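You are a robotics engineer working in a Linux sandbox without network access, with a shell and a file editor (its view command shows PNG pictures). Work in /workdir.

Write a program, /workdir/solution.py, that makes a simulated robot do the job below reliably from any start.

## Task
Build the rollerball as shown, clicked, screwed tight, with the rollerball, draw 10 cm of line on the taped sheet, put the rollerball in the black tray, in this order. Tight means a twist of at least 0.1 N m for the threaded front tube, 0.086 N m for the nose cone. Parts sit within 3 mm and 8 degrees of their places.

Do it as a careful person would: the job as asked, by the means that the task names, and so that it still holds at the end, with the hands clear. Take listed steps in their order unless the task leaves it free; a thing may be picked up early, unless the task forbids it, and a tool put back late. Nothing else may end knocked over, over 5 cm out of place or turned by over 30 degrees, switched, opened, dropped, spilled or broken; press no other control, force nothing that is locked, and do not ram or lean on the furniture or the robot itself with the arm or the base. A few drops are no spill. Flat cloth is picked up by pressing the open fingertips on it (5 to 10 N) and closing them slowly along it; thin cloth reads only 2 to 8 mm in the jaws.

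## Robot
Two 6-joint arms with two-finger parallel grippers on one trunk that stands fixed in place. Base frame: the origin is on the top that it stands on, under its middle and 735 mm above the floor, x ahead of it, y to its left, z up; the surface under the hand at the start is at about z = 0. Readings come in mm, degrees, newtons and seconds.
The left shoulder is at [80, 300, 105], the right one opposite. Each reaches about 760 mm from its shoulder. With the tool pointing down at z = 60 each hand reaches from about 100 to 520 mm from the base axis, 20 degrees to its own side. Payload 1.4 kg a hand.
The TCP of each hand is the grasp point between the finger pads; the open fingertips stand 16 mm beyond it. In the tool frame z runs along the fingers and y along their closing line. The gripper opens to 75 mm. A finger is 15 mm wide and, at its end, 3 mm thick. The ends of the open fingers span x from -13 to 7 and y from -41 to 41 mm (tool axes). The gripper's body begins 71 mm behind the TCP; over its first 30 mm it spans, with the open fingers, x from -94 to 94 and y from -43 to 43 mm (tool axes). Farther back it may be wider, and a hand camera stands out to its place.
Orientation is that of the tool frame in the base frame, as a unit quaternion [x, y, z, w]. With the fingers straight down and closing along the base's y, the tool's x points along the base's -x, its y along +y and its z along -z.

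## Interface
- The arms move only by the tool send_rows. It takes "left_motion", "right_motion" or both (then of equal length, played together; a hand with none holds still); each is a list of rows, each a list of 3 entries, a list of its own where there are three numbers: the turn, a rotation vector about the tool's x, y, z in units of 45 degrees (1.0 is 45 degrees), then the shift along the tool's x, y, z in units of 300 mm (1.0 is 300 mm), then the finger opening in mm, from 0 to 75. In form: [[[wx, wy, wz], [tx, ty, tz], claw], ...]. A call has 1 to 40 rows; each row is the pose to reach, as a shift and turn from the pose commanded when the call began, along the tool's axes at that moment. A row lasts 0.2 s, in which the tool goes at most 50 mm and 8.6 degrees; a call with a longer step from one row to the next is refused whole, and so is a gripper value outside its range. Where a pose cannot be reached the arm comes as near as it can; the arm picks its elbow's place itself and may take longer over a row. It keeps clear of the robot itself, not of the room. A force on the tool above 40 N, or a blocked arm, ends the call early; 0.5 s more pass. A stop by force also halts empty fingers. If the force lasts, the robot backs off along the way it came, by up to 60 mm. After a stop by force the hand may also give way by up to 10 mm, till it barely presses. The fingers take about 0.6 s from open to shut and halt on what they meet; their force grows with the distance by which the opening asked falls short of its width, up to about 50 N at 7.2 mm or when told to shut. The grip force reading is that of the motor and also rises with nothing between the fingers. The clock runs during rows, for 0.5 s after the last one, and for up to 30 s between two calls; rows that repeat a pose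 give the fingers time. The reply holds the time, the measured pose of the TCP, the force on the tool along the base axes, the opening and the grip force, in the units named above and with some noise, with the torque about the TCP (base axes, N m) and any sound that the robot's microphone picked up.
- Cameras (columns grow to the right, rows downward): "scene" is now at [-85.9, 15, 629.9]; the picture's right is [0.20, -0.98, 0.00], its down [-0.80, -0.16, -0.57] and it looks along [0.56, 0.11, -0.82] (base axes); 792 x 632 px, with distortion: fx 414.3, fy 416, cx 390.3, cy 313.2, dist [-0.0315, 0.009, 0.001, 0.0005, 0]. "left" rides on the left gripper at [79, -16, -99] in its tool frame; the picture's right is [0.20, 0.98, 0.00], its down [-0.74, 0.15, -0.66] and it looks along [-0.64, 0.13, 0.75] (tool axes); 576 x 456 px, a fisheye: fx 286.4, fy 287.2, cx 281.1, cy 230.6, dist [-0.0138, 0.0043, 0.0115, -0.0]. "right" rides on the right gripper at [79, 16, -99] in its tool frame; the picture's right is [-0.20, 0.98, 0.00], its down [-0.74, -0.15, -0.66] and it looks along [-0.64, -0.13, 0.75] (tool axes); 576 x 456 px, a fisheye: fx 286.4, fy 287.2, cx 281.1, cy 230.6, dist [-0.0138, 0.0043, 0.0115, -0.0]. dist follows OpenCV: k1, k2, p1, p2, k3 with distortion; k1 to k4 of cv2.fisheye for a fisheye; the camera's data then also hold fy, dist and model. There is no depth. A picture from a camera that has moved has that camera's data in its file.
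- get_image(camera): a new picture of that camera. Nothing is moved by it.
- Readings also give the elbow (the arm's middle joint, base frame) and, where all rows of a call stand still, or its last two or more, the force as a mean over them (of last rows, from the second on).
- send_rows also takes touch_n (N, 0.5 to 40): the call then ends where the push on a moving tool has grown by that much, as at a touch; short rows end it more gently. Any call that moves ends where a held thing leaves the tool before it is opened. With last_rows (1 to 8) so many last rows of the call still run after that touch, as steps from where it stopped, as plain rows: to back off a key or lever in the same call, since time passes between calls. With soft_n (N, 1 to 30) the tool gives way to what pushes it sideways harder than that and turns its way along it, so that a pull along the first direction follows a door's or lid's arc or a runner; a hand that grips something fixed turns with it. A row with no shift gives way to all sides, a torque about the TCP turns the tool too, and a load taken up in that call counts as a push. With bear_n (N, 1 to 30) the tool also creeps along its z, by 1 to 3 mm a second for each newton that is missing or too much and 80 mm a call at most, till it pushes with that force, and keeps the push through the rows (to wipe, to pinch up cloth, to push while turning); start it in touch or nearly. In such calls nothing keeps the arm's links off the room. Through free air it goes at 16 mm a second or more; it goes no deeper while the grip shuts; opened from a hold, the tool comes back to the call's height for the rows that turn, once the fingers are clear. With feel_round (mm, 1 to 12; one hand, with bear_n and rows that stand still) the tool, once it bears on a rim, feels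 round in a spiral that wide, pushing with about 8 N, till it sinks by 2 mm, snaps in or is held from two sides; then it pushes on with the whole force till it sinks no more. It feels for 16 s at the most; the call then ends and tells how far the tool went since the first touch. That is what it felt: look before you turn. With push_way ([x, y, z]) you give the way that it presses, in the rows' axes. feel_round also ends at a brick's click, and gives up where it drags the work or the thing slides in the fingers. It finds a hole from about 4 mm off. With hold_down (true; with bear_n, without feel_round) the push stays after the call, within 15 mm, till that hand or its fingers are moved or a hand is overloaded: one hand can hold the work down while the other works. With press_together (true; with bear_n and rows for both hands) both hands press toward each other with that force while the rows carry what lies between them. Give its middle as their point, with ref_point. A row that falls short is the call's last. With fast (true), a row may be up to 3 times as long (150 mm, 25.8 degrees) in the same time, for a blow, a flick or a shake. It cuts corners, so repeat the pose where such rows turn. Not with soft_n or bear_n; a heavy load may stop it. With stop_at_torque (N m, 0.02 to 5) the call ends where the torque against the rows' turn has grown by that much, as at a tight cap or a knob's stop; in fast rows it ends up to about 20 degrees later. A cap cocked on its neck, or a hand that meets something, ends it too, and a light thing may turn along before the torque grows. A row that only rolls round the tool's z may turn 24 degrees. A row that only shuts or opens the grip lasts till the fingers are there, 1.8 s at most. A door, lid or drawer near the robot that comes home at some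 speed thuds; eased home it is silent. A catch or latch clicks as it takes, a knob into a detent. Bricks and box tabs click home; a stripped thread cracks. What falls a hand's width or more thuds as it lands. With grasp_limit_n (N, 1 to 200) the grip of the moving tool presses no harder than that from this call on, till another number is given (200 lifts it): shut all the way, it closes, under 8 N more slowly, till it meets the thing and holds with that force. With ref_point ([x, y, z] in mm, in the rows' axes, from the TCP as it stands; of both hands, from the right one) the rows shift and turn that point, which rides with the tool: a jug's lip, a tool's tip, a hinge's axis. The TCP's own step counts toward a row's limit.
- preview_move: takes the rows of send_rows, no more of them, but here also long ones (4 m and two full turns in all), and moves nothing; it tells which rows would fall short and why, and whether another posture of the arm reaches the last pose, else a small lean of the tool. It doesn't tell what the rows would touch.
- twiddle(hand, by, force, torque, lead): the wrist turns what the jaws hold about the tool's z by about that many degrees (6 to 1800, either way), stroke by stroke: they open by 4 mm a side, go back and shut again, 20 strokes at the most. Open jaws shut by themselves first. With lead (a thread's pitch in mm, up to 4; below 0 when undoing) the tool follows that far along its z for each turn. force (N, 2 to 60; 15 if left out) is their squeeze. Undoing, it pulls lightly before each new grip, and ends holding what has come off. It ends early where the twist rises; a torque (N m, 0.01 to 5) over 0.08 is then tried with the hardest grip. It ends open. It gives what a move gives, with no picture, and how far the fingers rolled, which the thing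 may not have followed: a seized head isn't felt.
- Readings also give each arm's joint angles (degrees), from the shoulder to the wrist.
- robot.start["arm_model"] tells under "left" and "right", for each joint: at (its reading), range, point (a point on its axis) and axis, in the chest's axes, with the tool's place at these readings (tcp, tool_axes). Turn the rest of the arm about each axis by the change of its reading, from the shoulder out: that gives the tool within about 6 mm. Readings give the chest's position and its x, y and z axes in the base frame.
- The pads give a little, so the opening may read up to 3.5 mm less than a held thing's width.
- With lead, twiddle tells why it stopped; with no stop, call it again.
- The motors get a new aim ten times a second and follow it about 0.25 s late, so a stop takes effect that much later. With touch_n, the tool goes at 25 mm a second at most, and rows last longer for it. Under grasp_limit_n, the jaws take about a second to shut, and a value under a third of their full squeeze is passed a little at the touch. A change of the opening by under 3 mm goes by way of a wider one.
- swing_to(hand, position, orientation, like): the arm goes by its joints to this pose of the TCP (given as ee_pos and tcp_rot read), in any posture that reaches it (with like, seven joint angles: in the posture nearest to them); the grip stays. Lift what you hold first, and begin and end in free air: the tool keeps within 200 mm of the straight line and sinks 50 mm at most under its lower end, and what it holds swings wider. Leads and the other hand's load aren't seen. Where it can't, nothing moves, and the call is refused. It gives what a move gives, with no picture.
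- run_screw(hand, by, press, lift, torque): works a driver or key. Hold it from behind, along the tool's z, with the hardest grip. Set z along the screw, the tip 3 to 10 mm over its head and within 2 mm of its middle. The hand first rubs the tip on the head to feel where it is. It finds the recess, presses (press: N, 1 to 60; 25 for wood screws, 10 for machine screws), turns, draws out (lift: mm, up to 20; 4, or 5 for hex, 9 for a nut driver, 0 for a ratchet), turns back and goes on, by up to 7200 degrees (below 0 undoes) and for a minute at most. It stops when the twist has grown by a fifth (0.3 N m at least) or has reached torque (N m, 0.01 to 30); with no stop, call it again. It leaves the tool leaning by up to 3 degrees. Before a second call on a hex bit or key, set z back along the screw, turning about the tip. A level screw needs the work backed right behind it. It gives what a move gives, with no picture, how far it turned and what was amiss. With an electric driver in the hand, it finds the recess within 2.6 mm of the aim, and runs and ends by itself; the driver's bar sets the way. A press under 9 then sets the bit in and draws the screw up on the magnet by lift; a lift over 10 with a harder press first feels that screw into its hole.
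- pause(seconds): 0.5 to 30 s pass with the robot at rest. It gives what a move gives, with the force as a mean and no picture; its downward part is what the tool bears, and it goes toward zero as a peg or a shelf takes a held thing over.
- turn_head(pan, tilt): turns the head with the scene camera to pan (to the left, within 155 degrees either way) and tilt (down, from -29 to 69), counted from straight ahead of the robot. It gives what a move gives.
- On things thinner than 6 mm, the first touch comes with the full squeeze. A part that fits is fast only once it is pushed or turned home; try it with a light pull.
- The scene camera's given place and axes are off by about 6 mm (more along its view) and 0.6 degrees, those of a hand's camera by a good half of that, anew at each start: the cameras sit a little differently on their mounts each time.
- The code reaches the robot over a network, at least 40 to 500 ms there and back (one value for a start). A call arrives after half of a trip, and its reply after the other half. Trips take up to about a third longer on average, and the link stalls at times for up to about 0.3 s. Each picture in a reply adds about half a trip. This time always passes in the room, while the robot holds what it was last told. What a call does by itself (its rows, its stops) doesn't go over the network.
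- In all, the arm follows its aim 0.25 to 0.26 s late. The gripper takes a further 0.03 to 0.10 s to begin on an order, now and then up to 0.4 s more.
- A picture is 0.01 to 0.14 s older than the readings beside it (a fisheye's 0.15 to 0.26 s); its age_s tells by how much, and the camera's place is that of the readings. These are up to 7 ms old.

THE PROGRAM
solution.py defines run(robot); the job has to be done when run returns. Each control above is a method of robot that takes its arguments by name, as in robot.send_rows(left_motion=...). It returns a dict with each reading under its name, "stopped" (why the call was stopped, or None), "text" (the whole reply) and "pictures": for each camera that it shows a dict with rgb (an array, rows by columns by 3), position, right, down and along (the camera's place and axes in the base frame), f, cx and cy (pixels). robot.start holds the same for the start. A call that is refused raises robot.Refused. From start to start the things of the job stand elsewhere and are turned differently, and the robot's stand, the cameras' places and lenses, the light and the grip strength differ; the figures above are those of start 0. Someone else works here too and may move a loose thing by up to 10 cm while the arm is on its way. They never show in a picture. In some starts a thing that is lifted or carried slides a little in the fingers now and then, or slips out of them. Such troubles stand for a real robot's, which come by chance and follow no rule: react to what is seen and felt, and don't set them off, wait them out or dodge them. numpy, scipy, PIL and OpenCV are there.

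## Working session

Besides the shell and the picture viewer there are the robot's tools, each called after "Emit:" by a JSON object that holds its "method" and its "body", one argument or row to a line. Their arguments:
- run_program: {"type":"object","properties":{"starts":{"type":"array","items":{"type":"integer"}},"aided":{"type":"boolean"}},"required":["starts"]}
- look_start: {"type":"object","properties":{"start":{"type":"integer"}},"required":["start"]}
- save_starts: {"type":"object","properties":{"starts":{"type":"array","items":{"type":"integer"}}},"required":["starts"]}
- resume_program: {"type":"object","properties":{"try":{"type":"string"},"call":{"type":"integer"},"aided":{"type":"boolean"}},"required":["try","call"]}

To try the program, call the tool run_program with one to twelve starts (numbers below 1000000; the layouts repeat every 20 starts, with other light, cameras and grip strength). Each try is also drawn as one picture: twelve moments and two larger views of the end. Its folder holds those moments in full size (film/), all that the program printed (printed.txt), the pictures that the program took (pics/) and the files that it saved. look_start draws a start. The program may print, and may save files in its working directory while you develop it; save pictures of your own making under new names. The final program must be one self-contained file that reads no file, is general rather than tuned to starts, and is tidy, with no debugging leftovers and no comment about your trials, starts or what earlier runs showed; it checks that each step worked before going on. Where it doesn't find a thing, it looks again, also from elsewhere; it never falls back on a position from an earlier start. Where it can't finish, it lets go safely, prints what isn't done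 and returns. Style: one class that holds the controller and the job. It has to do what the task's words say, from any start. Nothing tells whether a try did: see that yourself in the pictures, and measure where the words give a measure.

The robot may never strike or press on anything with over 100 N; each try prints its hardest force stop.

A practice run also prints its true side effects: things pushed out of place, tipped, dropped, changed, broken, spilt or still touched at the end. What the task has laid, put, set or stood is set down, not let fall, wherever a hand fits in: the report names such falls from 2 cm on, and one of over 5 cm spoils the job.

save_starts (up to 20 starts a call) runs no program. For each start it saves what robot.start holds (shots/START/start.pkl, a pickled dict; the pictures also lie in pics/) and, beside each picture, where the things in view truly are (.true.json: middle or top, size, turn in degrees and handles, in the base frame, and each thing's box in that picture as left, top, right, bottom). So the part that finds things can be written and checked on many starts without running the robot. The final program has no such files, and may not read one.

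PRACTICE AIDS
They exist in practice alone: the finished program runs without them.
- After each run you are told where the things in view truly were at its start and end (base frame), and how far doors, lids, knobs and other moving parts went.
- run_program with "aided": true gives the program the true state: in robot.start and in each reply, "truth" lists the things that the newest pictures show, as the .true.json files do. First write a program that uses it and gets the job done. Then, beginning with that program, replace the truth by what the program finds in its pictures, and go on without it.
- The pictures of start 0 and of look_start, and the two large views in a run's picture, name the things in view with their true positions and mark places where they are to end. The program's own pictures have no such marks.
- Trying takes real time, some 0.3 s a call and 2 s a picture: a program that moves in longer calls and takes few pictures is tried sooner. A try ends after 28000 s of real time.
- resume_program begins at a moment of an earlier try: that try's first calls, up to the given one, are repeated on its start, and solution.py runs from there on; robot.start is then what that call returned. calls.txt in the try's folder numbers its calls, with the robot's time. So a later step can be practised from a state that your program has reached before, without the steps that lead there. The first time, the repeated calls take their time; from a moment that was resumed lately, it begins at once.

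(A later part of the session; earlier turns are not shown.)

```bash
cd /workdir/dev; wc -l src/*.py; cat src/00_head.py src/10_geom.py src/20_solids.py src/25_things.py
```

```text
   16 src/00_head.py
  120 src/10_geom.py
  120 src/20_solids.py
   72 src/25_things.py
  159 src/30_vision.py
   41 src/35_search.py
  345 src/40_job.py
  352 src/42_parts.py
   84 src/44_pen.py
   12 src/49_run.py
 1321 total
"""Build the rollerball, draw a line with it and lay it in the tray, all with the left hand.

Lengths are in mm, angles in degrees, poses are 4 x 4 matrices. Things are found by fitting the
edges of simple solids to the pictures. The same fit calibrates the arm and its camera.
"""
from types import SimpleNamespace as Record

import cv2
import numpy as np
from scipy.ndimage import map_coordinates
from scipy.spatial.transform import Rotation

UP = np.array([0.0, 0.0, 1.0])
JOINTS = [0, 1, 3, 4, 5, 6]  # the readings that belong to real joints


# ---------------------------------------------------------------- poses and the arm

def turn(x=0.0, y=0.0, z=0.0):
    """The rotation matrix of a rotation vector."""
    return cv2.Rodrigues(np.radians([x, y, z]))[0]


def angles(rotation):
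    """The rotation vector of a rotation matrix or a pose."""
    return Rotation.from_matrix(rotation[:3, :3]).as_rotvec(degrees=True)


def pose(place=(0, 0, 0), rotation=None):
    result = np.eye(4)
    result[:3, 3] = place
    if rotation is not None:
        result[:3, :3] = rotation
    return result


def nudge(change):
    """The pose of three shifts and a rotation vector."""
    return pose(change[:3], turn(*change[3:]))


def inverse(frame):
    return pose(-frame[:3, :3].T @ frame[:3, 3], frame[:3, :3].T)


def carry(frame, points):
    return np.asarray(points, float) @ frame[:3, :3].T + frame[:3, 3]


def shifted(frame, shift):
    return pose(shift) @ frame


def turned(frame, rotation, point):
    """A pose after a rotation about a point."""
    return pose(point - rotation @ point, rotation) @ frame


def length(vectors):
    return np.linalg.norm(vectors, axis=-1)


def unit(vectors):
    return vectors / np.maximum(length(vectors)[..., None], 1e-9)


def heading(vector):
    return np.degrees(np.arctan2(vector[1], vector[0]))


def wrapped(angle):
    return (angle + 180) % 360 - 180


def stands(frame):
    return frame[2, 2] > 0.7


def bearing(frame):
    """The heading of a lying thing's axis, or of a standing thing's x."""
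    return heading(frame[:3, 0] if stands(frame) else frame[:3, 2])


def glide(start, goal, stride, swing):
    """The poses that lead straight to a goal in steps no longer than a stride and a swing."""
    shift, rotation = goal[:3, 3] - start[:3, 3], angles(goal @ inverse(start))
    count = int(max(length(shift) / stride, length(rotation) / swing)) + 1
    return [pose(start[:3, 3] + k * shift, turn(*k * rotation) @ start[:3, :3]) for k in np.arange(1, count + 1) / count]


def pointing(yaw, tilt):
    """The tool pointing down, tilted towards the heading yaw, with the closing line level."""
    return turn(z=yaw) @ turn(y=-tilt) @ np.diag([-1.0, 1.0, -1.0])


def arm_of(start):
    model, chest = start['arm_model']['left'], np.array(start['chest position'])
    tool = Rotation.from_matrix(np.array(model['tool_axes']).T).as_matrix()
    return Record(zero=np.array(model['at'])[JOINTS], limits=np.array(model['range'])[JOINTS],
                  points=np.array(model['point'])[JOINTS] + chest,
                  axes=unit(np.array(model['axis'])[JOINTS]), tool=pose(model['tcp'] + chest, tool))


def forward(arm, joints):
    """The tool's pose at these joint angles, and each joint's axis and a point on it."""
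    frame, axes, points = np.eye(4), [], []
    for axis, point, angle in zip(arm.axes, arm.points, joints - arm.zero):
        axes.append(frame[:3, :3] @ axis)
        points.append(carry(frame, point))
        rotation = turn(*axis * angle)
        frame = frame @ pose(point - rotation @ point, rotation)
    return frame @ arm.tool, np.array(axes), np.array(points)


def joints_for(arm, goal, joints, margin=0.0):
    """The joint angles nearest to a goal pose from a first guess, and what is left to go."""
    for _ in range(60):
        tool, axes, points = forward(arm, joints)
        left = np.r_[goal[:3, 3] - tool[:3, 3], 150 * np.radians(angles(goal @ inverse(tool)))]
        if length(left) < 0.005:
            break
        slope = np.vstack([np.cross(axes, tool[:3, 3] - points).T, 150 * axes.T])
        step = np.degrees(np.linalg.solve(slope.T @ slope + 4 * np.eye(6), slope.T @ left))
        step *= min(1.0, 25 / np.abs(step).max())
        joints = np.clip(joints + step, arm.limits[:, 0] + margin, arm.limits[:, 1] - margin)
    return joints, length(left)


def reading_error(arm, joints, offsets, sag):
    """What takes the tool's pose as read to its true pose: joint offsets and sag under its weight."""
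    tool, axes, points = forward(arm, joints)
    weight = tool[:3, 3] - 110 * tool[:3, 2]
    lever = (np.cross(weight - points[1:4], -UP) * axes[1:4]).sum(1) / 100
    return forward(arm, joints + offsets + np.r_[0, sag * lever, 0, 0])[0] @ inverse(tool)


# ---------------------------------------------------------------- solids
# A solid has edges(eye): points on its edges as seen from there, with their directions;
# distance(points): about how far points lie outside it; and a bounding sphere (middle, reach).

def segment(a, b, step=1.5):
    a, b = np.asarray(a, float), np.asarray(b, float)
    count = max(1, int(length(b - a) / step))
    along = (np.arange(count)[:, None] + 0.5) / count
    return np.hstack([a + along * (b - a), np.tile(unit(b - a), (count, 1))])


def circle(z, radius, step=1.5):
    angle = np.linspace(0, 2 * np.pi, max(10, int(2 * np.pi * radius / step)), endpoint=False)
    cos, sin = np.cos(angle), np.sin(angle)
    return np.stack([radius * cos, radius * sin, z + 0 * cos, -sin, cos, 0 * cos], 1)


def lathe(outside, bore=0.0, rims=None, step=1.5):
    """A turned part. outside: (height, radius) from the bottom up; rims: the circles that show."""
    heights, radii = np.array(outside, float).T
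    if rims is None:
        rims = list(outside) + ([(heights[-1], bore)] if bore else [])

    def edges(eye):
        found = [circle(z, radius, step) for z, radius in rims]
        for (z0, r0), (z1, r1) in zip(outside, outside[1:]):
            if z1 - z0 < 2:
                continue
            cosine = (r0 + (r1 - r0) * (eye[2] - z0) / (z1 - z0)) / max(length(eye[:2]), 1e-6)
            for side in (-1, 1) if abs(cosine) < 1 else ():
                angle = np.arctan2(eye[1], eye[0]) + side * np.arccos(cosine)
                out = np.array([np.cos(angle), np.sin(angle), 0])
                found.append(segment(r0 * out + z0 * UP, r1 * out + z1 * UP, step))
        return np.vstack(found)

    def distance(points):
        z, radius = points[..., 2], np.hypot(points[..., 0], points[..., 1])
        return np.maximum.reduce([heights[0] - z, z - heights[-1],
                                  radius - np.interp(z, heights, radii), (bore or -1) - radius])

    return Record(edges=edges, distance=distance, middle=UP * (heights[0] + heights[-1]) / 2,
                  reach=np.hypot(np.ptp(heights) / 2, radii.max()))


def prism(corners, low, high, step=1.5, inset=0.0, upright=False, foot=False):
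    """An upright prism over a convex, anticlockwise outline.

    Its top edges show, less an inset at the corners; if asked, its upright and foot edges too.
    """
    corners = np.c_[corners, np.zeros(len(corners))]
    sides = unit(np.roll(corners, -1, 0) - corners)
    normals = np.cross(sides, UP)
    found = [segment(a + inset * side + z * UP, b - inset * side + z * UP, step)
             for a, b, side in zip(corners, np.roll(corners, -1, 0), sides) for z in (high, low)[:1 + foot]]
    if upright:
        found += [segment(a + low * UP, a + high * UP, step) for a in corners]

    def distance(points):
        return np.maximum.reduce([low - points[..., 2], points[..., 2] - high,
                                  (points @ normals.T - (corners * normals).sum(1)).max(-1)])

    middle = corners.mean(0)
    return Record(edges=lambda eye: np.vstack(found), distance=distance, middle=middle + UP * (low + high) / 2,
                  reach=np.hypot((high - low) / 2, length(corners - middle).max()))


def rectangle(size):
    return np.array([(1, 1), (-1, 1), (-1, -1), (1, -1)]) * np.array(size) / 2


def joined(*pieces):
    """One solid of several, each given with its shift."""
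    pieces = [(solid, np.array(shift, float)) for solid, shift in pieces]
    middles = np.array([solid.middle + shift for solid, shift in pieces])
    middle = (middles.min(0) + middles.max(0)) / 2
    return Record(
        edges=lambda eye: np.vstack([solid.edges(eye - shift) + np.r_[shift, 0, 0, 0] for solid, shift in pieces]),
        distance=lambda points: np.min([solid.distance(points - shift) for solid, shift in pieces], 0),
        middle=middle, reach=max(length(m - middle) + solid.reach for m, (solid, _) in zip(middles, pieces)))


def finger_width(z):
    """Where a finger's front edge is, along the tool's x, and how thick the finger is there."""
    return np.interp(z, (-66, -33, 2, 16), (-90, -50, -17.5, -4.4)), np.interp(z, (-55.7, -11.5, 15), (25.9, 7.35, 2.8))


def fingers(gap):
    """The fingers at an opening, and the gripper's body, in the tool's frame."""
    back = np.array([(6.5, 2.8, 15.0), (6.75, 7.35, -11.5), (6.6, 25.9, -55.7)])
    front = np.array([(-4.4, 0.0, 16.0), (-17.5, 0.2, 2.3), (-50.0, 2.5, -33.2)])

    def edges(eye):
        found = []
        for side in (-1, 1):
            for line in (back, front) if side * eye[1] < gap / 2 - 6 else (back,):
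                line = (line + [0, gap / 2, 0]) * [1, side, 1]
                found += [segment(a + (b - a) / 8, b - (b - a) / 8, 2) for a, b in zip(line, line[1:])]
            found.append(segment((7, side * (gap / 2 + 0.6), 14.7), (7, side * (gap / 2 + 1.2), 14.7), 0.19))
        return np.vstack(found)

    def distance(points):
        x, out, z = points[..., 0], np.abs(points[..., 1]) - gap / 2, points[..., 2]
        edge, thickness = finger_width(z)
        return np.minimum(np.maximum.reduce([z - 15.5, x - 6.6, edge - x, -out, out - thickness]),
                          np.maximum.reduce([z + 62, x - 28, -94 - x, out - 30]))

    return Record(edges=edges, distance=distance, middle=np.array([-20, 0, -40.0]), reach=100.0)


def hand_balls(gap):
    """Balls (x, y, z, radius) that cover the fingers, the gripper and its camera with room to spare."""
    balls = [(x, y, -86, 20) for x in (-79, -50, -20, 5) for y in (-28, 0, 28)]
    balls += [(79, -16, -99, 23), (45, -8, -95, 18), (-43, 0, -135, 40)]
    for z in (15, 10, 4, -4, -14, -25, -36, -47, -58):
        edge, thickness = finger_width(z)
        balls += [(x, side * (gap / 2 + out), z, min(1 + (15 - z) / 5, 5)) for side in (-1, 1)
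                  for x in np.linspace(edge, 6.5, int(3 - edge / 8)) for out in (0, thickness)]
    return np.array(balls)


# ---------------------------------------------------------------- the things of the job

SHEET_SIZE, BOARD_SIZE, TRAY_SIZE = (176, 125, 0.1), (170, 95, 26), (243, 53, 12)
SHEET = prism(rectangle(SHEET_SIZE[:2]), 0, SHEET_SIZE[2], step=3, inset=22)
BOARD = prism(rectangle(BOARD_SIZE[:2]), 0, BOARD_SIZE[2], step=3, inset=3, upright=True, foot=True)
TRAY = prism(rectangle(TRAY_SIZE[:2]), 0, TRAY_SIZE[2], step=3, inset=12)
SCREW_HEAD = lathe([(6.7, 3.85), (8.05, 3.85)], rims=[(8.05, 3.85)])
HOLDER = joined((prism(rectangle((48.5, 74.5)), 0, 6.7, step=2, inset=1), (0, 0, 0)),
                (lathe([(6.7, 20.75), (33.1, 20.75)], step=2), (0, 0, 0)),
                (SCREW_HEAD, (0, 30, 0)), (SCREW_HEAD, (0, -30, 0)))
HEXAGON = [10.39 * turn(z=angle)[:2, 0] for angle in range(0, 360, 60)]
BARREL = joined((prism(HEXAGON, 0, 75, upright=True, foot=True), (0, 0, 0)),
                (lathe([(75, 7.2), (91, 7.2)], 5.55, rims=[(91, 7.2), (91, 5.55)], step=1), (0, 0, 0)))
BARREL_FOOT, BARREL_LENGTH, PEN_LENGTH = 8, 91, 155


def part(name, colour, outside, bore, place, peg, grip, tilt, mouth, seat, stop=None, turns=0, rims=None, rest=90):
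    """A part of the pen.

    colour: its tones beside the table's; rest: its tilt when it lies.
    place: where it stands, in the board's frame; peg: the radius of the peg there.
    grip: how far up it the fingertips hold it; tilt: the hand's tilt to it that reaches over the pen.
    Heights along the pen: its lower end meets the rim that it must pass at mouth, is let go at stop
    and ends at seat. The threads have a lead of 1 mm.
    """
    heights, radii = np.array(outside, float).T
    skin = [circle(z, np.interp(z, heights, radii)) for z in np.linspace(0.2, 0.75, 4) * heights[-1]]
    skin += [circle(heights[-1], (radii[-1] + bore) / 2, 0.5)] * bool(bore)
    return Record(name=name, colour=colour, solid=lathe(outside, bore, rims, step=1), skin=np.vstack(skin),
                  side=np.c_[radii, 0 * radii, heights], height=heights[-1], radius=radii.max(), rest=rest, place=place,
                  peg=peg, grip=grip, tilt=tilt, mouth=mouth, stop=stop or seat + turns, seat=seat, turns=turns)


GREEN = (-0.7, -0.19, 0.49)
PARTS = [
    part('ink refill', (-0.5, 0.1, 0), [(0, 2.3), (9, 2.3), (9.01, 3), (100, 3), (104, 1.2), (124, 1.2), (125, 0.4)], 0,
         (-66, 26, 5), peg=0, grip=76, tilt=15, mouth=91, seat=30, rims=[(0, 2.3), (9.01, 3)]),
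    part('brass weight', (-0.1, 0.7, 0.15), [(0, 4.8), (20, 4.8)], 3.2,
         (66, -26, 26), peg=2.7, grip=15, tilt=13, mouth=155, seat=70, stop=82),
    part('red band', (-0.55, 0.96, -0.38), [(0, 10.3), (6, 10.3)], 7.5,
         (-66, -26, 26), peg=6.8, grip=3.5, tilt=10, mouth=91, seat=75),
    part('threaded front tube', GREEN, [(0, 10.3), (12, 10.3), (13.5, 5.1), (51, 5.1)], 3.4,
         (-22, 26, 26), peg=6.5, grip=5.5, tilt=12, mouth=155, seat=81, turns=4, rest=97),
    part('black grip sleeve', (-0.8, 0, 0), [(0, 9.6), (26, 9.6)], 5.5,
         (22, 26, 26), peg=4.8, grip=12, tilt=12, mouth=132, seat=94),
    part('white ring', (0.35, 0.1, 0), [(0, 8.8), (5, 8.8)], 5.5,
         (-22, -26, 26), peg=4.8, grip=3.3, tilt=10, mouth=132, seat=120),
    part('nose cone', (-0.35, 0.2, -0.03), [(0, 8.8), (8, 8.8), (25, 2.7)], 1.3,
         (22, -26, 26), peg=4.5, grip=4.5, tilt=12, mouth=155, seat=124.5, turns=4.5,
         rims=[(0, 8.8), (25, 2.7), (25, 1.3)], rest=106),
]
REFILL = PARTS[0]
PEGS = joined(*((lathe([(0, part.peg), (10, part.peg)]), part.place) for part in PARTS if part.peg))
PEN = Record(name='rollerball', colour=GREEN, skin=np.vstack([circle(z, 10.4) for z in range(10, 70, 10)]),
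             solid=joined((BARREL, (0, 0, 0)), *((part.solid, part.seat * UP) for part in PARTS)),
             side=np.array([(9.7, 0, 0)]), height=PEN_LENGTH, radius=10.4, rest=90, grip=54)

WALL = 330  # how far the arm may go from the holder, along its plate, towards the side wall
TIPS = np.array([0.5, 0, 14])  # where the fingertips hold a standing part, in the tool's frame
PADS = np.array([0, 0, 8.0])  # where the pads hold the pen or a lying part
WRIST = np.array([-43, 0, -166.0])  # where the wrist's axes meet
STROKE = 122  # the length that is drawn
TIGHT = 0.21  # the twist, as read with the wrist's friction in it, that is safely tight for both threads
JOINT_SLACK = 0.2  # by how much a joint may be off its calibration
CALIBRATION = {'offsets': (np.zeros(6), (0.01, 1.5, 1.5, 1.5, 1.5, 1.5)), 'sag': (np.full(3, 0.2), 0.3),
               'mount': (np.zeros(6), (3, 3, 3, 0.3, 0.3, 0.3))}
CALIBRATION_VIEWS = [  # over what, how far short of it, how high, yaw and tilt of the tool, opening
    ('sheet', 20, 150, 0, 5, 75), ('sheet', 20, 110, -75, 0, 50), ('sheet', 0, 110, -90, -25, 25),
    ('sheet', 20, 130, 70, 0, 25), ('holder', 70, 160, 30, 30, 50), ('holder', 0, 160, 70, 0, 75),
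    ('holder', 0, 160, -70, 0, 20), ('holder', 0, 160, 0, 0, 35), ('holder', 0, 200, 0, 12, 20)]
```

```bash
cd /workdir/dev; cat src/30_vision.py src/35_search.py
```

```text
# ---------------------------------------------------------------- pictures

def to_pixels(lens, points):
    """Where points in the camera's frame show in its picture."""
    k, x, y, z = lens['dist'], points[..., 0], points[..., 1], points[..., 2]
    if lens['model'] == 'fisheye':
        off = np.maximum(np.hypot(x, y), 1e-9)
        angle = np.arctan2(off, z)
        a2 = angle * angle
        scale = angle * (1 + a2 * (k[0] + a2 * (k[1] + a2 * (k[2] + a2 * k[3])))) / off
        u, v = x * scale, y * scale
    else:
        a, b = x / np.maximum(z, 1), y / np.maximum(z, 1)
        r2 = np.minimum(a * a + b * b, 3)
        scale = 1 + r2 * (k[0] + r2 * (k[1] + r2 * k[4]))
        u = a * scale + 2 * k[2] * a * b + k[3] * (r2 + 2 * a * a)
        v = b * scale + 2 * k[3] * a * b + k[2] * (r2 + 2 * b * b)
    return np.stack([lens['f'] * u + lens['cx'], lens['fy'] * v + lens['cy']], -1)


def to_rays(lens, pixels):
    """The directions of a fisheye's pixels in the camera's frame."""
    k = lens['dist']
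    flat = (np.asarray(pixels, float) - [lens['cx'], lens['cy']]) / [lens['f'], lens['fy']]
    angle = off = length(flat)
    for _ in range(6):
        a2 = angle * angle
        angle = off / (1 + a2 * (k[0] + a2 * (k[1] + a2 * (k[2] + a2 * k[3]))))
    return np.concatenate([unit(flat) * np.sin(angle)[..., None], np.cos(angle)[..., None]], -1)


def camera_of(picture):
    axes = np.array([picture['right'], picture['down'], picture['along']]).T
    return pose(picture['position'], Rotation.from_matrix(axes).as_matrix())


def sample(image, pixels):
    """An image's values between its pixels."""
    where = [pixels[..., 1], pixels[..., 0]]
    if image.ndim == 2:
        return map_coordinates(image, where, order=1, mode='nearest')
    return np.stack([map_coordinates(plane, where, order=1, mode='nearest') for plane in np.moveaxis(image, 2, 0)], -1)


def in_picture(image, pixels, border=3):
    return ((pixels > border) & (pixels < np.array(image.shape[1::-1]) - 1 - border)).all(-1)


def edge_maps(image):
    """For eight directions, how clearly each pixel lies on an edge across that direction (0 to 1)."""
    smooth = cv2.GaussianBlur(255 * (image / 255) ** 0.7, (0, 0), 0.7)
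    dx, dy = cv2.Sobel(smooth, -1, 1, 0, scale=0.125), cv2.Sobel(smooth, -1, 0, 1, scale=0.125)
    slopes = np.array([length(dx * np.cos(a) + dy * np.sin(a)) for a in np.arange(8) * np.pi / 8])
    clear = np.maximum(slopes - np.roll(slopes, 4, 0), 0)
    return (clear / (clear + 9)).astype(np.float32)


def hidden(points, solid, frame, margin):
    """Which points in the camera's frame lie behind a solid."""
    rays, distance = unit(points), length(points)
    middle = carry(frame, solid.middle)
    near = length(np.cross(rays, middle)) < solid.reach + margin + 1
    depths = (rays[near] @ middle)[:, None] + np.arange(-solid.reach, solid.reach, 1.0)
    inside = solid.distance(carry(inverse(frame), rays[near, None] * depths[..., None])) < margin
    result = np.zeros(len(points), bool)
    result[near] = (inside & (depths < distance[near, None] - 0.7) & (depths > 20)).any(1)
    return result


def outline(shot, solid, frame, blockers=(), edges=None):
    """The points on a solid's edges, or on other lines given, that show in a shot, with pixels and normals.

    frame takes the solid to the camera's frame; blockers are (solid, frame, margin) likewise.
    """
    edges = solid.edges(inverse(frame)[:3, 3]) if edges is None else edges
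    edges = edges[in_picture(shot.image, to_pixels(shot.lens, carry(frame, edges[:, :3])))]
    for blocker in ((solid, frame, -0.25), *blockers):
        edges = edges[~hidden(carry(frame, edges[:, :3]), *blocker)]
    pixels = to_pixels(shot.lens, carry(frame, edges[:, :3]))
    along = unit(to_pixels(shot.lens, carry(frame, edges[:, :3] + 0.1 * edges[:, 3:])) - pixels)
    return Record(points=edges[:, :3], pixels=pixels, normals=along[:, ::-1] * [1, -1])


def match_scores(shot, line, radius):
    """How well an outline fits the shot's edges at each whole shift of up to radius pixels."""
    if shot.maps is None:
        shot.maps = np.pad(edge_maps(shot.image), ((0, 0), (80, 80), (80, 80)))
    bins = np.round(np.arctan2(line.normals[:, 1], line.normals[:, 0]) * 8 / np.pi).astype(int) % 8
    total = np.zeros((2 * radius + 1, 2 * radius + 1), np.float32)
    for k, (u, v) in zip(bins, np.round(line.pixels).astype(int) + 80):
        total += shot.maps[k, v - radius:v + radius + 1, u - radius:u + radius + 1]
    return total / max(len(bins), 1)


def match(shot, line, radius):
    """The best shift of an outline, with a slight preference for small ones, and its score."""
    scores = match_scores(shot, line, radius)
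    steps = np.arange(-radius, radius + 1)
    weighted = scores * (1 - 0.12 * (steps[:, None] ** 2 + steps ** 2) / radius ** 2)
    v, u = np.unravel_index(weighted.argmax(), scores.shape)
    return np.array([u - radius, v - radius]), float(scores[v, u])


def trace(image, line, reach, shift=(0, 0), least=10):
    """The edge points found across an outline, within reach pixels of it."""
    steps = np.arange(-reach - 1.5, reach + 1.51, 0.5)
    start = line.pixels + shift
    across = start[:, None] + line.normals[:, None] * steps[:, None]
    along = (line.normals[:, ::-1] * [1, -1])[:, None]
    values = sum(sample(image, across + k * along) for k in (-1, 0, 1)) / 3
    slope = length(values[:, 4:] - values[:, :-4])
    steps, rows = steps[2:-2], np.arange(len(start))
    peak = np.clip((slope * np.exp(-0.7 * (steps / reach) ** 2)).argmax(1), 1, len(steps) - 2)
    for _ in range(2):
        peak = np.clip(peak + np.argmax([slope[rows, peak + k] for k in (-1, 0, 1)], 0) - 1, 1, len(steps) - 2)
    before, top, after = (slope[rows, peak + k] for k in (-1, 0, 1))
    offset = steps[peak] + 0.25 * (before - after) / np.minimum(before - 2 * top + after, -1e-6)
    good = (top > least) & (top >= before) & (top >= after)
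    return Record(points=line.points[good], normals=line.normals[good],
                  pixels=(start + line.normals * offset[:, None])[good])


def misfit(lens, found, frame):
    return ((to_pixels(lens, carry(frame, found.points)) - found.pixels) * found.normals).sum(1)


def adjust(values, priors, views, tolerance, rounds=3):
    """Change named values so that the solids' edges come to lie on the edges found.

    priors maps the names to be changed to (mean, spread). Each view has a lens, the names it
    depends on, frames(values) with the solids' poses in its camera, and found, their edges.
    """
    spans, size = {}, 0
    for name, (mean, _) in priors.items():
        spans[name] = np.arange(size, size + len(mean))
        size += len(mean)
    means = np.concatenate([mean for mean, _ in priors.values()])
    weights = np.concatenate([np.broadcast_to(spread, len(mean)) for mean, spread in priors.values()]) ** -2.0

    def misfits(view, trial):
        frames = view.frames(trial)
        return np.concatenate([misfit(view.lens, found, frames[name]) for name, found in view.found.items()])

    for _ in range(rounds):
        now = np.concatenate([values[name] for name in priors])
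        normal, pull = np.diag(weights), weights * (now - means)
        for view in views:
            names = [name for name in view.names if name in priors]
            left = misfits(view, values)
            slope = np.array([(misfits(view, {**values, name: values[name] + step}) - left) * 1000
                              for name in names for step in np.eye(len(values[name])) / 1000])
            trust = slope / (1 + (left / tolerance) ** 2) / max(tolerance, 0.7) ** 2
            which = np.concatenate([spans[name] for name in names])
            normal[np.ix_(which, which)] += trust @ slope.T
            pull[which] += trust @ left
        now = now - np.linalg.solve(normal, pull)
        values.update({name: now[span] for name, span in spans.items()})


def best_rectangle(feature, shown, allowed, size, step):
    """The rectangle, with its middle in an allowed cell, in which a feature stands out most on all sides.

    Tells by how much it stands out, its cell and its heading.
    """
    best, side = (0.0, np.zeros(2), 0.0), int(length(np.array(shown.shape)))
    planes = np.stack([feature * shown, shown], -1).astype(np.float32)
    rows, columns = (int(extent / step / 2) for extent in size[:2])
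    for yaw in range(0, 180, 3):
        warp = cv2.getRotationMatrix2D((shown.shape[1] / 2, shown.shape[0] / 2), -yaw, 1)
        warp[:, 2] += (side - np.array(shown.shape[::-1])) / 2
        upright = cv2.warpAffine(planes, warp, (side, side))
        contrasts = []
        for axis, half, strip in ((0, rows, (2 * columns - 1, 5)), (1, columns, (5, 2 * rows - 1))):
            total, cover = np.moveaxis(cv2.blur(upright, strip), -1, 0)
            mean = np.where(cover > 0.3, total / np.maximum(cover, 0.3), np.nan)
            contrasts += [np.roll(mean, way * (half - 3), axis) - np.roll(mean, way * (half + 3), axis)
                          for way in (-1, 1)]
        contrasts = np.nan_to_num(contrasts, nan=0.05)
        score = (contrasts.mean(0) + contrasts.min(0)) / 2 * cv2.warpAffine(allowed.astype(np.uint8), warp, (side, side))
        if score.max() > best[0]:
            row, column = np.unravel_index(score.argmax(), score.shape)
            best = score.max(), (cv2.invertAffineTransform(warp) @ [column, row, 1])[::-1], yaw
    return best


def tones(colours, table):
    """How bright, how red and how green colours are beside the table's, as logarithms."""
    red, green, blue = np.moveaxis(np.log((colours + 8) / (table + 8)), -1, 0)
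    return Record(light=(red + green + blue) / 3, warm=red - blue, green=green - (red + blue) / 2)


def patches(tone, shown):
    """The patches of cells whose colour stands out from their surroundings, as masks."""
    planes = np.clip(128 + np.dstack([60 * tone.light, 80 * tone.warm, 160 * tone.green]), 0, 255).astype(np.uint8)
    odd = length(cv2.GaussianBlur(planes.astype(np.float32), (0, 0), 0.8) - cv2.medianBlur(planes, 41)) > 13
    odd = cv2.morphologyEx((odd & shown).astype(np.uint8), cv2.MORPH_CLOSE, np.ones((3, 3)))
    count, labels, stats, _ = cv2.connectedComponentsWithStats(odd)
    return [labels == k for k in range(1, count) if stats[k, 4] > 18]
```

```bash
cd /workdir/dev; cat src/40_job.py
```

```text
# ---------------------------------------------------------------- the job

class Job:
    def __init__(self, robot):
        self.robot = robot
        self.arm = arm_of(robot.start)
        self.sounds = ''
        self.note(robot.start)
        self.opening = 75.0
        self.mount = inverse(self.read) @ camera_of(robot.start['pictures']['left'])
        self.values = {'offsets': np.zeros(6), 'sag': np.zeros(3), 'mount': np.zeros(6)}
        self.slack = np.zeros(6)
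        self.bodies = {}
        self.built = []
        self.headroom = 178
        self.table = 0.0
        self.misses = []  # where the thing in hand was expected and not found
        self.first_looks = iter([(250, 130), (220, 280), (220, 0), (330, 200), (160, 200), (300, 40)] * 2)
        self.caution = 0  # the extra room that the arm keeps after a trouble

    # ------------------------------------------------------------ moving

    def note(self, reply):
        self.reply = reply
        self.read = pose(reply['left_ee_pos'], Rotation.from_quat(reply['left_tcp_rot']).as_matrix())
        self.joints = np.array(reply['left_joint angles'])[JOINTS]
        self.gap = reply['left_finger_gap']
        self.sounds += reply.get('heard') or ''

    def error(self, joints):
        return reading_error(self.arm, joints, self.values['offsets'] + self.slack, self.values['sag'])

    def tool(self):
        """The tool's true pose, as far as it is known."""
        return self.error(self.joints) @ self.read

    def azimuth(self, point):
        return heading(point[:2] - self.arm.points[0, :2])

    def posture(self, goal):
        """The joint angles for a pose of the tool, or None if it is out of reach."""
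        azimuth = self.azimuth(goal[:3, 3])
        roll = wrapped(heading(goal[:3, 1]) - 90 - azimuth)
        joints = np.array([-azimuth, 10, 100, 60, 90, np.clip(roll, -110, 110)])
        for _ in range(2):
            joints, short = joints_for(self.arm, inverse(self.error(joints)) @ goal, joints, margin=1.5)
        return joints if short < 0.5 else None

    def leaning(self, goal, pivot=TIPS):
        """A pose, tilted outwards about a point of the tool as far as the arm needs to reach it."""
        point = carry(goal, pivot)
        for extra in range(0, 60, 2):
            result = turned(goal, turn(*turn(z=self.azimuth(point)) @ [0, -extra, 0]), point)
            if self.posture(result) is not None:
                return result
        return goal

    def room(self, goal, spared):
        """How much room the arm has at a pose: to itself, the table, the wall and all things not spared."""
        joints = self.posture(goal)
        if joints is None:
            return -np.inf
        tool, _, (foot, shoulder, elbow, _, wrist, _) = forward(self.arm, joints)
        camera = carry(tool, self.mount[:3, 3])
        to_itself = min(length(np.linspace(shoulder, elbow, 30) - camera).min() - 74, length(foot + 40 * UP - camera) - 84,
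                        length((carry(tool, WRIST) - foot)[:2]) - 112)
        balls = hand_balls(self.opening)
        points = np.vstack([carry(goal, balls[:, :3]), carry(self.error(joints), wrist)])
        holder = self.frame('holder')
        gaps = [points[:, 2] - self.table, WALL - (points - holder[:3, 3]) @ holder[:3, 1] * np.sign(holder[1, 1])]
        gaps += [body.solid.distance(carry(inverse(self.local(name)), points))
                 for name, body in self.bodies.items() if not body.held and name not in spared]
        radii = np.r_[balls[:, 3], 55]
        return min(to_itself - self.caution, (np.min(gaps, 0) - radii - self.caution * (radii > 10)).min())

    def choose(self, options, plan, spared=()):
        """The first option whose poses, plan(option), leave the arm room; or else the least tight."""
        best, most = None, -8 - self.caution
        for option in options:
            room = np.inf
            for goal in plan(option):
                room = min(room, self.room(goal, spared)) if room > most else room
            if room > 0:
                return option
            if room > most:
                best, most = option, room
        if best is None:
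            raise RuntimeError('the arm has no room for a step')
        return best

    def command(self, rows, **options):
        try:
            self.note(self.robot.send_rows(left_motion=rows, **options))
        except self.robot.Refused as refusal:
            raise RuntimeError(f'a move was refused ({refusal})') from refusal

    def send(self, poses, **options):
        """Lead the tool through true poses and let it come to rest. Tells if an option stopped it."""
        steps, joints = [np.eye(4)], self.joints
        for goal in poses:
            joints = joints_for(self.arm, inverse(self.error(joints)) @ goal, joints)[0]
            steps += glide(steps[-1], inverse(self.error(joints) @ self.read) @ goal, 48, 8.4)
        self.command([[(angles(step) / 45).tolist(), (step[:3, 3] / 300).tolist(), self.opening]
                      for step in steps[1:] + steps[-1:]], **options)
        if self.reply['stopped'] and not options:
            raise RuntimeError(f"a move was {self.reply['stopped']}")
        return bool(self.reply['stopped'])

    def move(self, goal, stride=30, **options):
        """Go straight to a pose."""
        return self.send(glide(self.tool(), goal, stride, 7), **options)

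    def settle(self, goal, tolerance=0.7):
        """Go straight to a pose, and make up for what the soft joints fall short."""
        for _ in range(5):
            off = carry(goal, TIPS) - carry(self.tool(), TIPS)
            if max(length(off[:2]), abs(off[2]) / 1.5, length(angles(goal @ inverse(self.tool()))) / 2) < tolerance:
                return
            self.move(goal)
            if length(self.reply['left_contact_force']) > 7:
                break
        if length(carry(goal, TIPS) - carry(self.tool(), TIPS)) > 6 + tolerance:
            raise RuntimeError('the hand did not get to its place')

    def travel(self, goal):
        """Go to a pose through free air, turning the joints evenly."""
        end = self.posture(goal)
        if end is None:
            raise RuntimeError('a place is out of reach')
        count = int(np.abs(end - self.joints).sum() / 4) + 2
        path = [self.error(joints) @ forward(self.arm, joints)[0]
                for joints in np.linspace(self.joints, end, count)]
        poses, last = [], self.tool()
        for here, ahead in zip(path, path[1:]):
            if length(ahead[:3, 3] - last[:3, 3]) > 38 or length(angles(ahead @ inverse(last))) > 7.5:
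                poses.append(last := here)
        poses.append(goal)
        for first in range(0, len(poses), 22):
            self.send(poses[first:first + 22])

    def lifted(self, goal):
        """A pose, raised until the whole hand passes over everything on the table."""
        balls = hand_balls(self.gap)
        lowest = (carry(goal, balls[:, :3])[:, 2] - balls[:, 3]).min()
        return self.leaning(shifted(goal, max(0, self.headroom - lowest) * UP))

    def rise(self):
        goal = self.lifted(self.tool())
        if goal[2, 3] > self.tool()[2, 3] + 6:
            self.move(goal)

    def fly(self, goal):
        """Go to a pose over everything on the table, and come down to it from above."""
        self.rise()
        self.travel(self.lifted(goal))
        self.settle(self.leaning(goal), 3)

    def lower(self, goal, pivot=TIPS, touch=6, stage=12):
        """Feel down to a pose in stages, until it is reached or something is in the way."""
        lowest, stalls = np.inf, 0
        height = (carry(self.tool(), pivot) - carry(goal, pivot))[2]
        while stalls < 2 and height > 0.7:
            stopped = self.move(self.leaning(shifted(goal, max(0, height - stage) * UP), pivot), touch_n=touch)
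            height = (carry(self.tool(), pivot) - carry(goal, pivot))[2]
            stalls = stalls + (1 if stopped else 0.5) if height > lowest - 0.5 else int(stopped)
            lowest = min(lowest, height)

    def set_fingers(self, opening, force=200):
        self.opening = float(opening)
        self.command([[[0, 0, 0], [0, 0, 0], self.opening]] * 3, grasp_limit_n=force)

    # ------------------------------------------------------------ seeing

    def look(self):
        picture = self.robot.get_image(camera='left')['pictures']['left']
        shot = Record(name=object(), lens=picture, image=picture['rgb'].astype(np.float32), maps=None,
                      read=self.read, joints=self.joints, gap=self.gap)
        self.values[shot.name] = self.slack
        self.place('fingers', fingers(shot.gap), np.eye(4), 0, held=True)
        return shot

    def place(self, name, solid, anchor, spread, held=False, margin=0.8):
        """Say where a thing is thought to be, and how sure that is along and about its own axes."""
        self.values[name] = np.zeros(6)
        self.bodies[name] = Record(solid=solid, anchor=anchor, spread=np.maximum(spread, np.full(6, 0.01)),
                                   held=held, margin=margin)

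    def local(self, name, values=None):
        """A thing's pose in the base's frame, or in the tool's if it is held."""
        return self.bodies[name].anchor @ nudge((values or self.values)[name])

    def frame(self, name):
        return self.tool() @ self.local(name) if self.bodies[name].held else self.local(name)

    def eye(self, values):
        """The camera's pose in the tool's frame."""
        return self.mount @ nudge(values['mount'])

    def camera(self, shot, values):
        error = reading_error(self.arm, shot.joints, values['offsets'] + values[shot.name], values['sag'])
        return error @ shot.read @ self.eye(values)

    def frames(self, shot, names, values):
        """The poses of things in a shot's camera."""
        hand, world = inverse(self.eye(values)), inverse(self.camera(shot, values))
        return {name: (hand if self.bodies[name].held else world) @ self.local(name, values) for name in names}

    def outline(self, shot, name, edges=None):
        self.bodies['fingers'].solid = fingers(shot.gap)
        frames = self.frames(shot, self.bodies, self.values)
        blockers = [(body.solid, frames[other], body.margin) for other, body in self.bodies.items()
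                    if other not in (name, 'sheet', 'tray')]
        return outline(shot, self.bodies[name].solid, frames[name], blockers, edges)

    def fit(self, shots, names, radius=0, calibrate=False, steady=False):
        """Fit things to shots, from up to radius pixels off. Tells which share of each one's edges fits."""
        priors = {} if steady else {shot.name: (np.zeros(6), JOINT_SLACK) for shot in shots}
        priors.update({name: (np.zeros(6), self.bodies[name].spread) for name in names if name != 'fingers'})
        if calibrate:
            priors.update(CALIBRATION)
        for reach in (7, 4, 2, 1.5) if calibrate and radius else (3, 2, 1.5):
            views = []
            for shot in shots:
                lines = {name: self.outline(shot, name) for name in names}
                found = {name: trace(shot.image, line, reach, match(shot, line, radius)[0] if radius else (0, 0))
                         for name, line in lines.items()}
                views.append(Record(lens=shot.lens, found=found, names=[shot.name, *names, *CALIBRATION],
                                    frames=lambda values, shot=shot: self.frames(shot, names, values)))
            adjust(self.values, priors, views, reach / 3)
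            radius = 0
        self.slack = self.values[shots[-1].name]
        frames = views[-1].frames(self.values)
        return {name: (np.abs(misfit(shot.lens, found[name], frames[name])) < 0.7).sum()
                / max(len(lines[name].points), 15) for name in names}

    def best_of(self, shot, name, frames, radius):
        """Move a thing to that one of several poses whose outline fits a shot best. Tells how well."""
        body, scores = self.bodies[name], []
        self.values[name] = np.zeros(6)
        for body.anchor in frames:
            line = self.outline(shot, name)
            scores.append(match(shot, line, radius)[1] * (len(line.points) > 25))
        body.anchor = frames[np.argmax(scores)]
        return max(scores)

    def from_above(self, shot, height, step, covers=()):
        """A level grid at a height over the table, its tones in a shot and where the shot shows it."""
        camera = self.camera(shot, self.values)
        xs, ys = np.arange(60, 600, step), np.arange(-380, 380, step) + camera[1, 3]
        grid = np.stack(np.broadcast_arrays(xs[:, None], ys, self.table + height), -1)
        pixels = to_pixels(shot.lens, carry(inverse(camera), grid))
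        shown = in_picture(shot.image, pixels) & (sample(self.free_view(shot, covers), pixels / 4) > 0.99)
        colours = sample(shot.image, pixels)
        self.table_colour = np.median(colours[shown & (length(grid[..., :2] - camera[:2, 3]) < 300)], 0)
        return grid, tones(colours, self.table_colour), shown

    def free_view(self, shot, covers):
        """Where a shot, at a quarter of its size, is free of the hand, its load, other covers and the lens's rim."""
        rows, columns = shot.image.shape[:2]
        rays = to_rays(shot.lens, np.moveaxis(np.mgrid[:rows:4, :columns:4][::-1], 0, -1))
        free = rays[..., 2] > 0.5
        for name, frame in self.frames(shot, self.bodies, self.values).items():
            if self.bodies[name].held or name in covers:
                free[free] = ~hidden(1000 * rays[free], self.bodies[name].solid, frame, 1.5)
        return free.astype(np.float32)

    def spot_rectangle(self, shot, size, colour, reach):
        """The pose of a flat thing of a size and a colour, within reach of the arm's foot, or None."""
        grid, tone, shown = self.from_above(shot, size[2], 3.0)
        allowed = length(grid[..., :2] - self.arm.points[0, :2]) < reach
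        score, cell, yaw = best_rectangle(colour(tone), shown, allowed, size, 3.0)
        return pose((*grid[0, 0, :2] + 3 * cell, self.table), turn(z=yaw)) if score > 0.1 else None

    def lookouts(self, places):
        """Shots from high over one place after another."""
        for x, y in places:
            self.rise()
            self.travel(self.leaning(pose((x, y, 196), pointing(min(self.azimuth((x, y)), 20), 8))))
            shot = self.look()
            if 'holder' in self.bodies:
                self.fit([shot], ['sheet', 'holder'], radius=14)
            yield shot

    def spot_sheet(self, shot):
        """Look for the white sheet. Tells if it was found."""
        frame = self.spot_rectangle(shot, SHEET_SIZE, lambda tone: np.clip(tone.light, -0.1, 0.6), 450)
        if frame is None:
            return False
        self.place('sheet', SHEET, frame, (30, 30, 1.5, 0, 0, 10))
        return self.fit([shot], ['sheet', 'fingers'], radius=22, calibrate=True)['sheet'] > 0.5

    def spot_holder(self, shot):
        """Look for the green barrel in its holder. Tells if it was found."""
        grid, tone, shown = self.from_above(shot, 65, 1.5)
        _, _, stats, middles = cv2.connectedComponentsWithStats(((tone.green > 0.22) & shown).astype(np.uint8))
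        frames = [pose((*grid[0, 0, :2] + 1.5 * middles[k, ::-1], self.frame('sheet')[2, 3]), turn(z=yaw))
                  for k in np.argsort(-stats[:, 4])[1:5] if stats[k, 4] > 80 for yaw in range(0, 180, 10)]
        if frames:
            self.place('holder', HOLDER, frames[0], (30, 30, 1.5, 0, 0, 10), margin=0.3)
            self.best_of(shot, 'holder', frames, 14)
            if self.fit([shot], ['holder'], radius=14)['holder'] > 0.4:
                return True
            del self.bodies['holder']
        return False

    def stand_pen(self):
        """The pen as built so far stands in its holder, where it can lean a little."""
        lean = self.values[PEN.name] if self.built else np.zeros(6)
        solid = joined((BARREL, (0, 0, 0)), *((part.solid, part.seat * UP) for part in self.built))
        self.place(PEN.name, solid, self.frame('holder') @ pose(BARREL_FOOT * UP), (0.4, 0.4, 0.2, 1, 1, 4))
        self.values[PEN.name] = lean

    def fix(self, name):
        """From now on a thing is taken to stay where it was found."""
        body = self.bodies[name]
        self.place(name, body.solid, self.frame(name), 0, margin=body.margin)

    def calibrate(self):
        """Find the sheet and the barrel, and learn the arm's errors by looking at them from all round."""
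        self.values.update(offsets=np.zeros(6), sag=np.zeros(3), mount=np.zeros(6))
        self.bodies, self.slack = {}, np.zeros(6)
        first = next((shot for shot in self.lookouts(self.first_looks) if self.spot_sheet(shot)), None)
        if first is None:
            raise RuntimeError('the taped sheet was not found')
        around = self.frame('sheet')[:2, 3] + np.array([(-20, 100), (-60, 160), (40, 160), (-60, 0), (0, -80)])
        if not self.spot_holder(first) and not any(self.spot_holder(shot) for shot in self.lookouts(around)):
            raise RuntimeError('the barrel was not found')
        shots, names = [first], ['sheet', 'holder', 'fingers']
        for name, back, height, yaw, tilt, opening in CALIBRATION_VIEWS:
            point = self.frame(name)[:3, 3]
            yaw += self.azimuth(point)
            self.opening = float(opening)
            self.travel(self.leaning(pose(point + turn(z=yaw) @ [-back, 0, height], pointing(yaw, tilt))))
            self.slack = np.zeros(6)
            self.stand_pen()
            shot = self.look()
            if self.fit([shot], names, radius=22, calibrate=True)[name] > 0.4:
                shots.append(shot)
            self.fit(shots, names, calibrate=True)
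        if len(shots) < len(CALIBRATION_VIEWS) - 1:
            raise RuntimeError('the pictures of the sheet and the barrel do not agree')
        self.fix('sheet')
        self.fix('holder')
        self.stand_pen()
        self.table = self.frame('holder')[2, 3]
```

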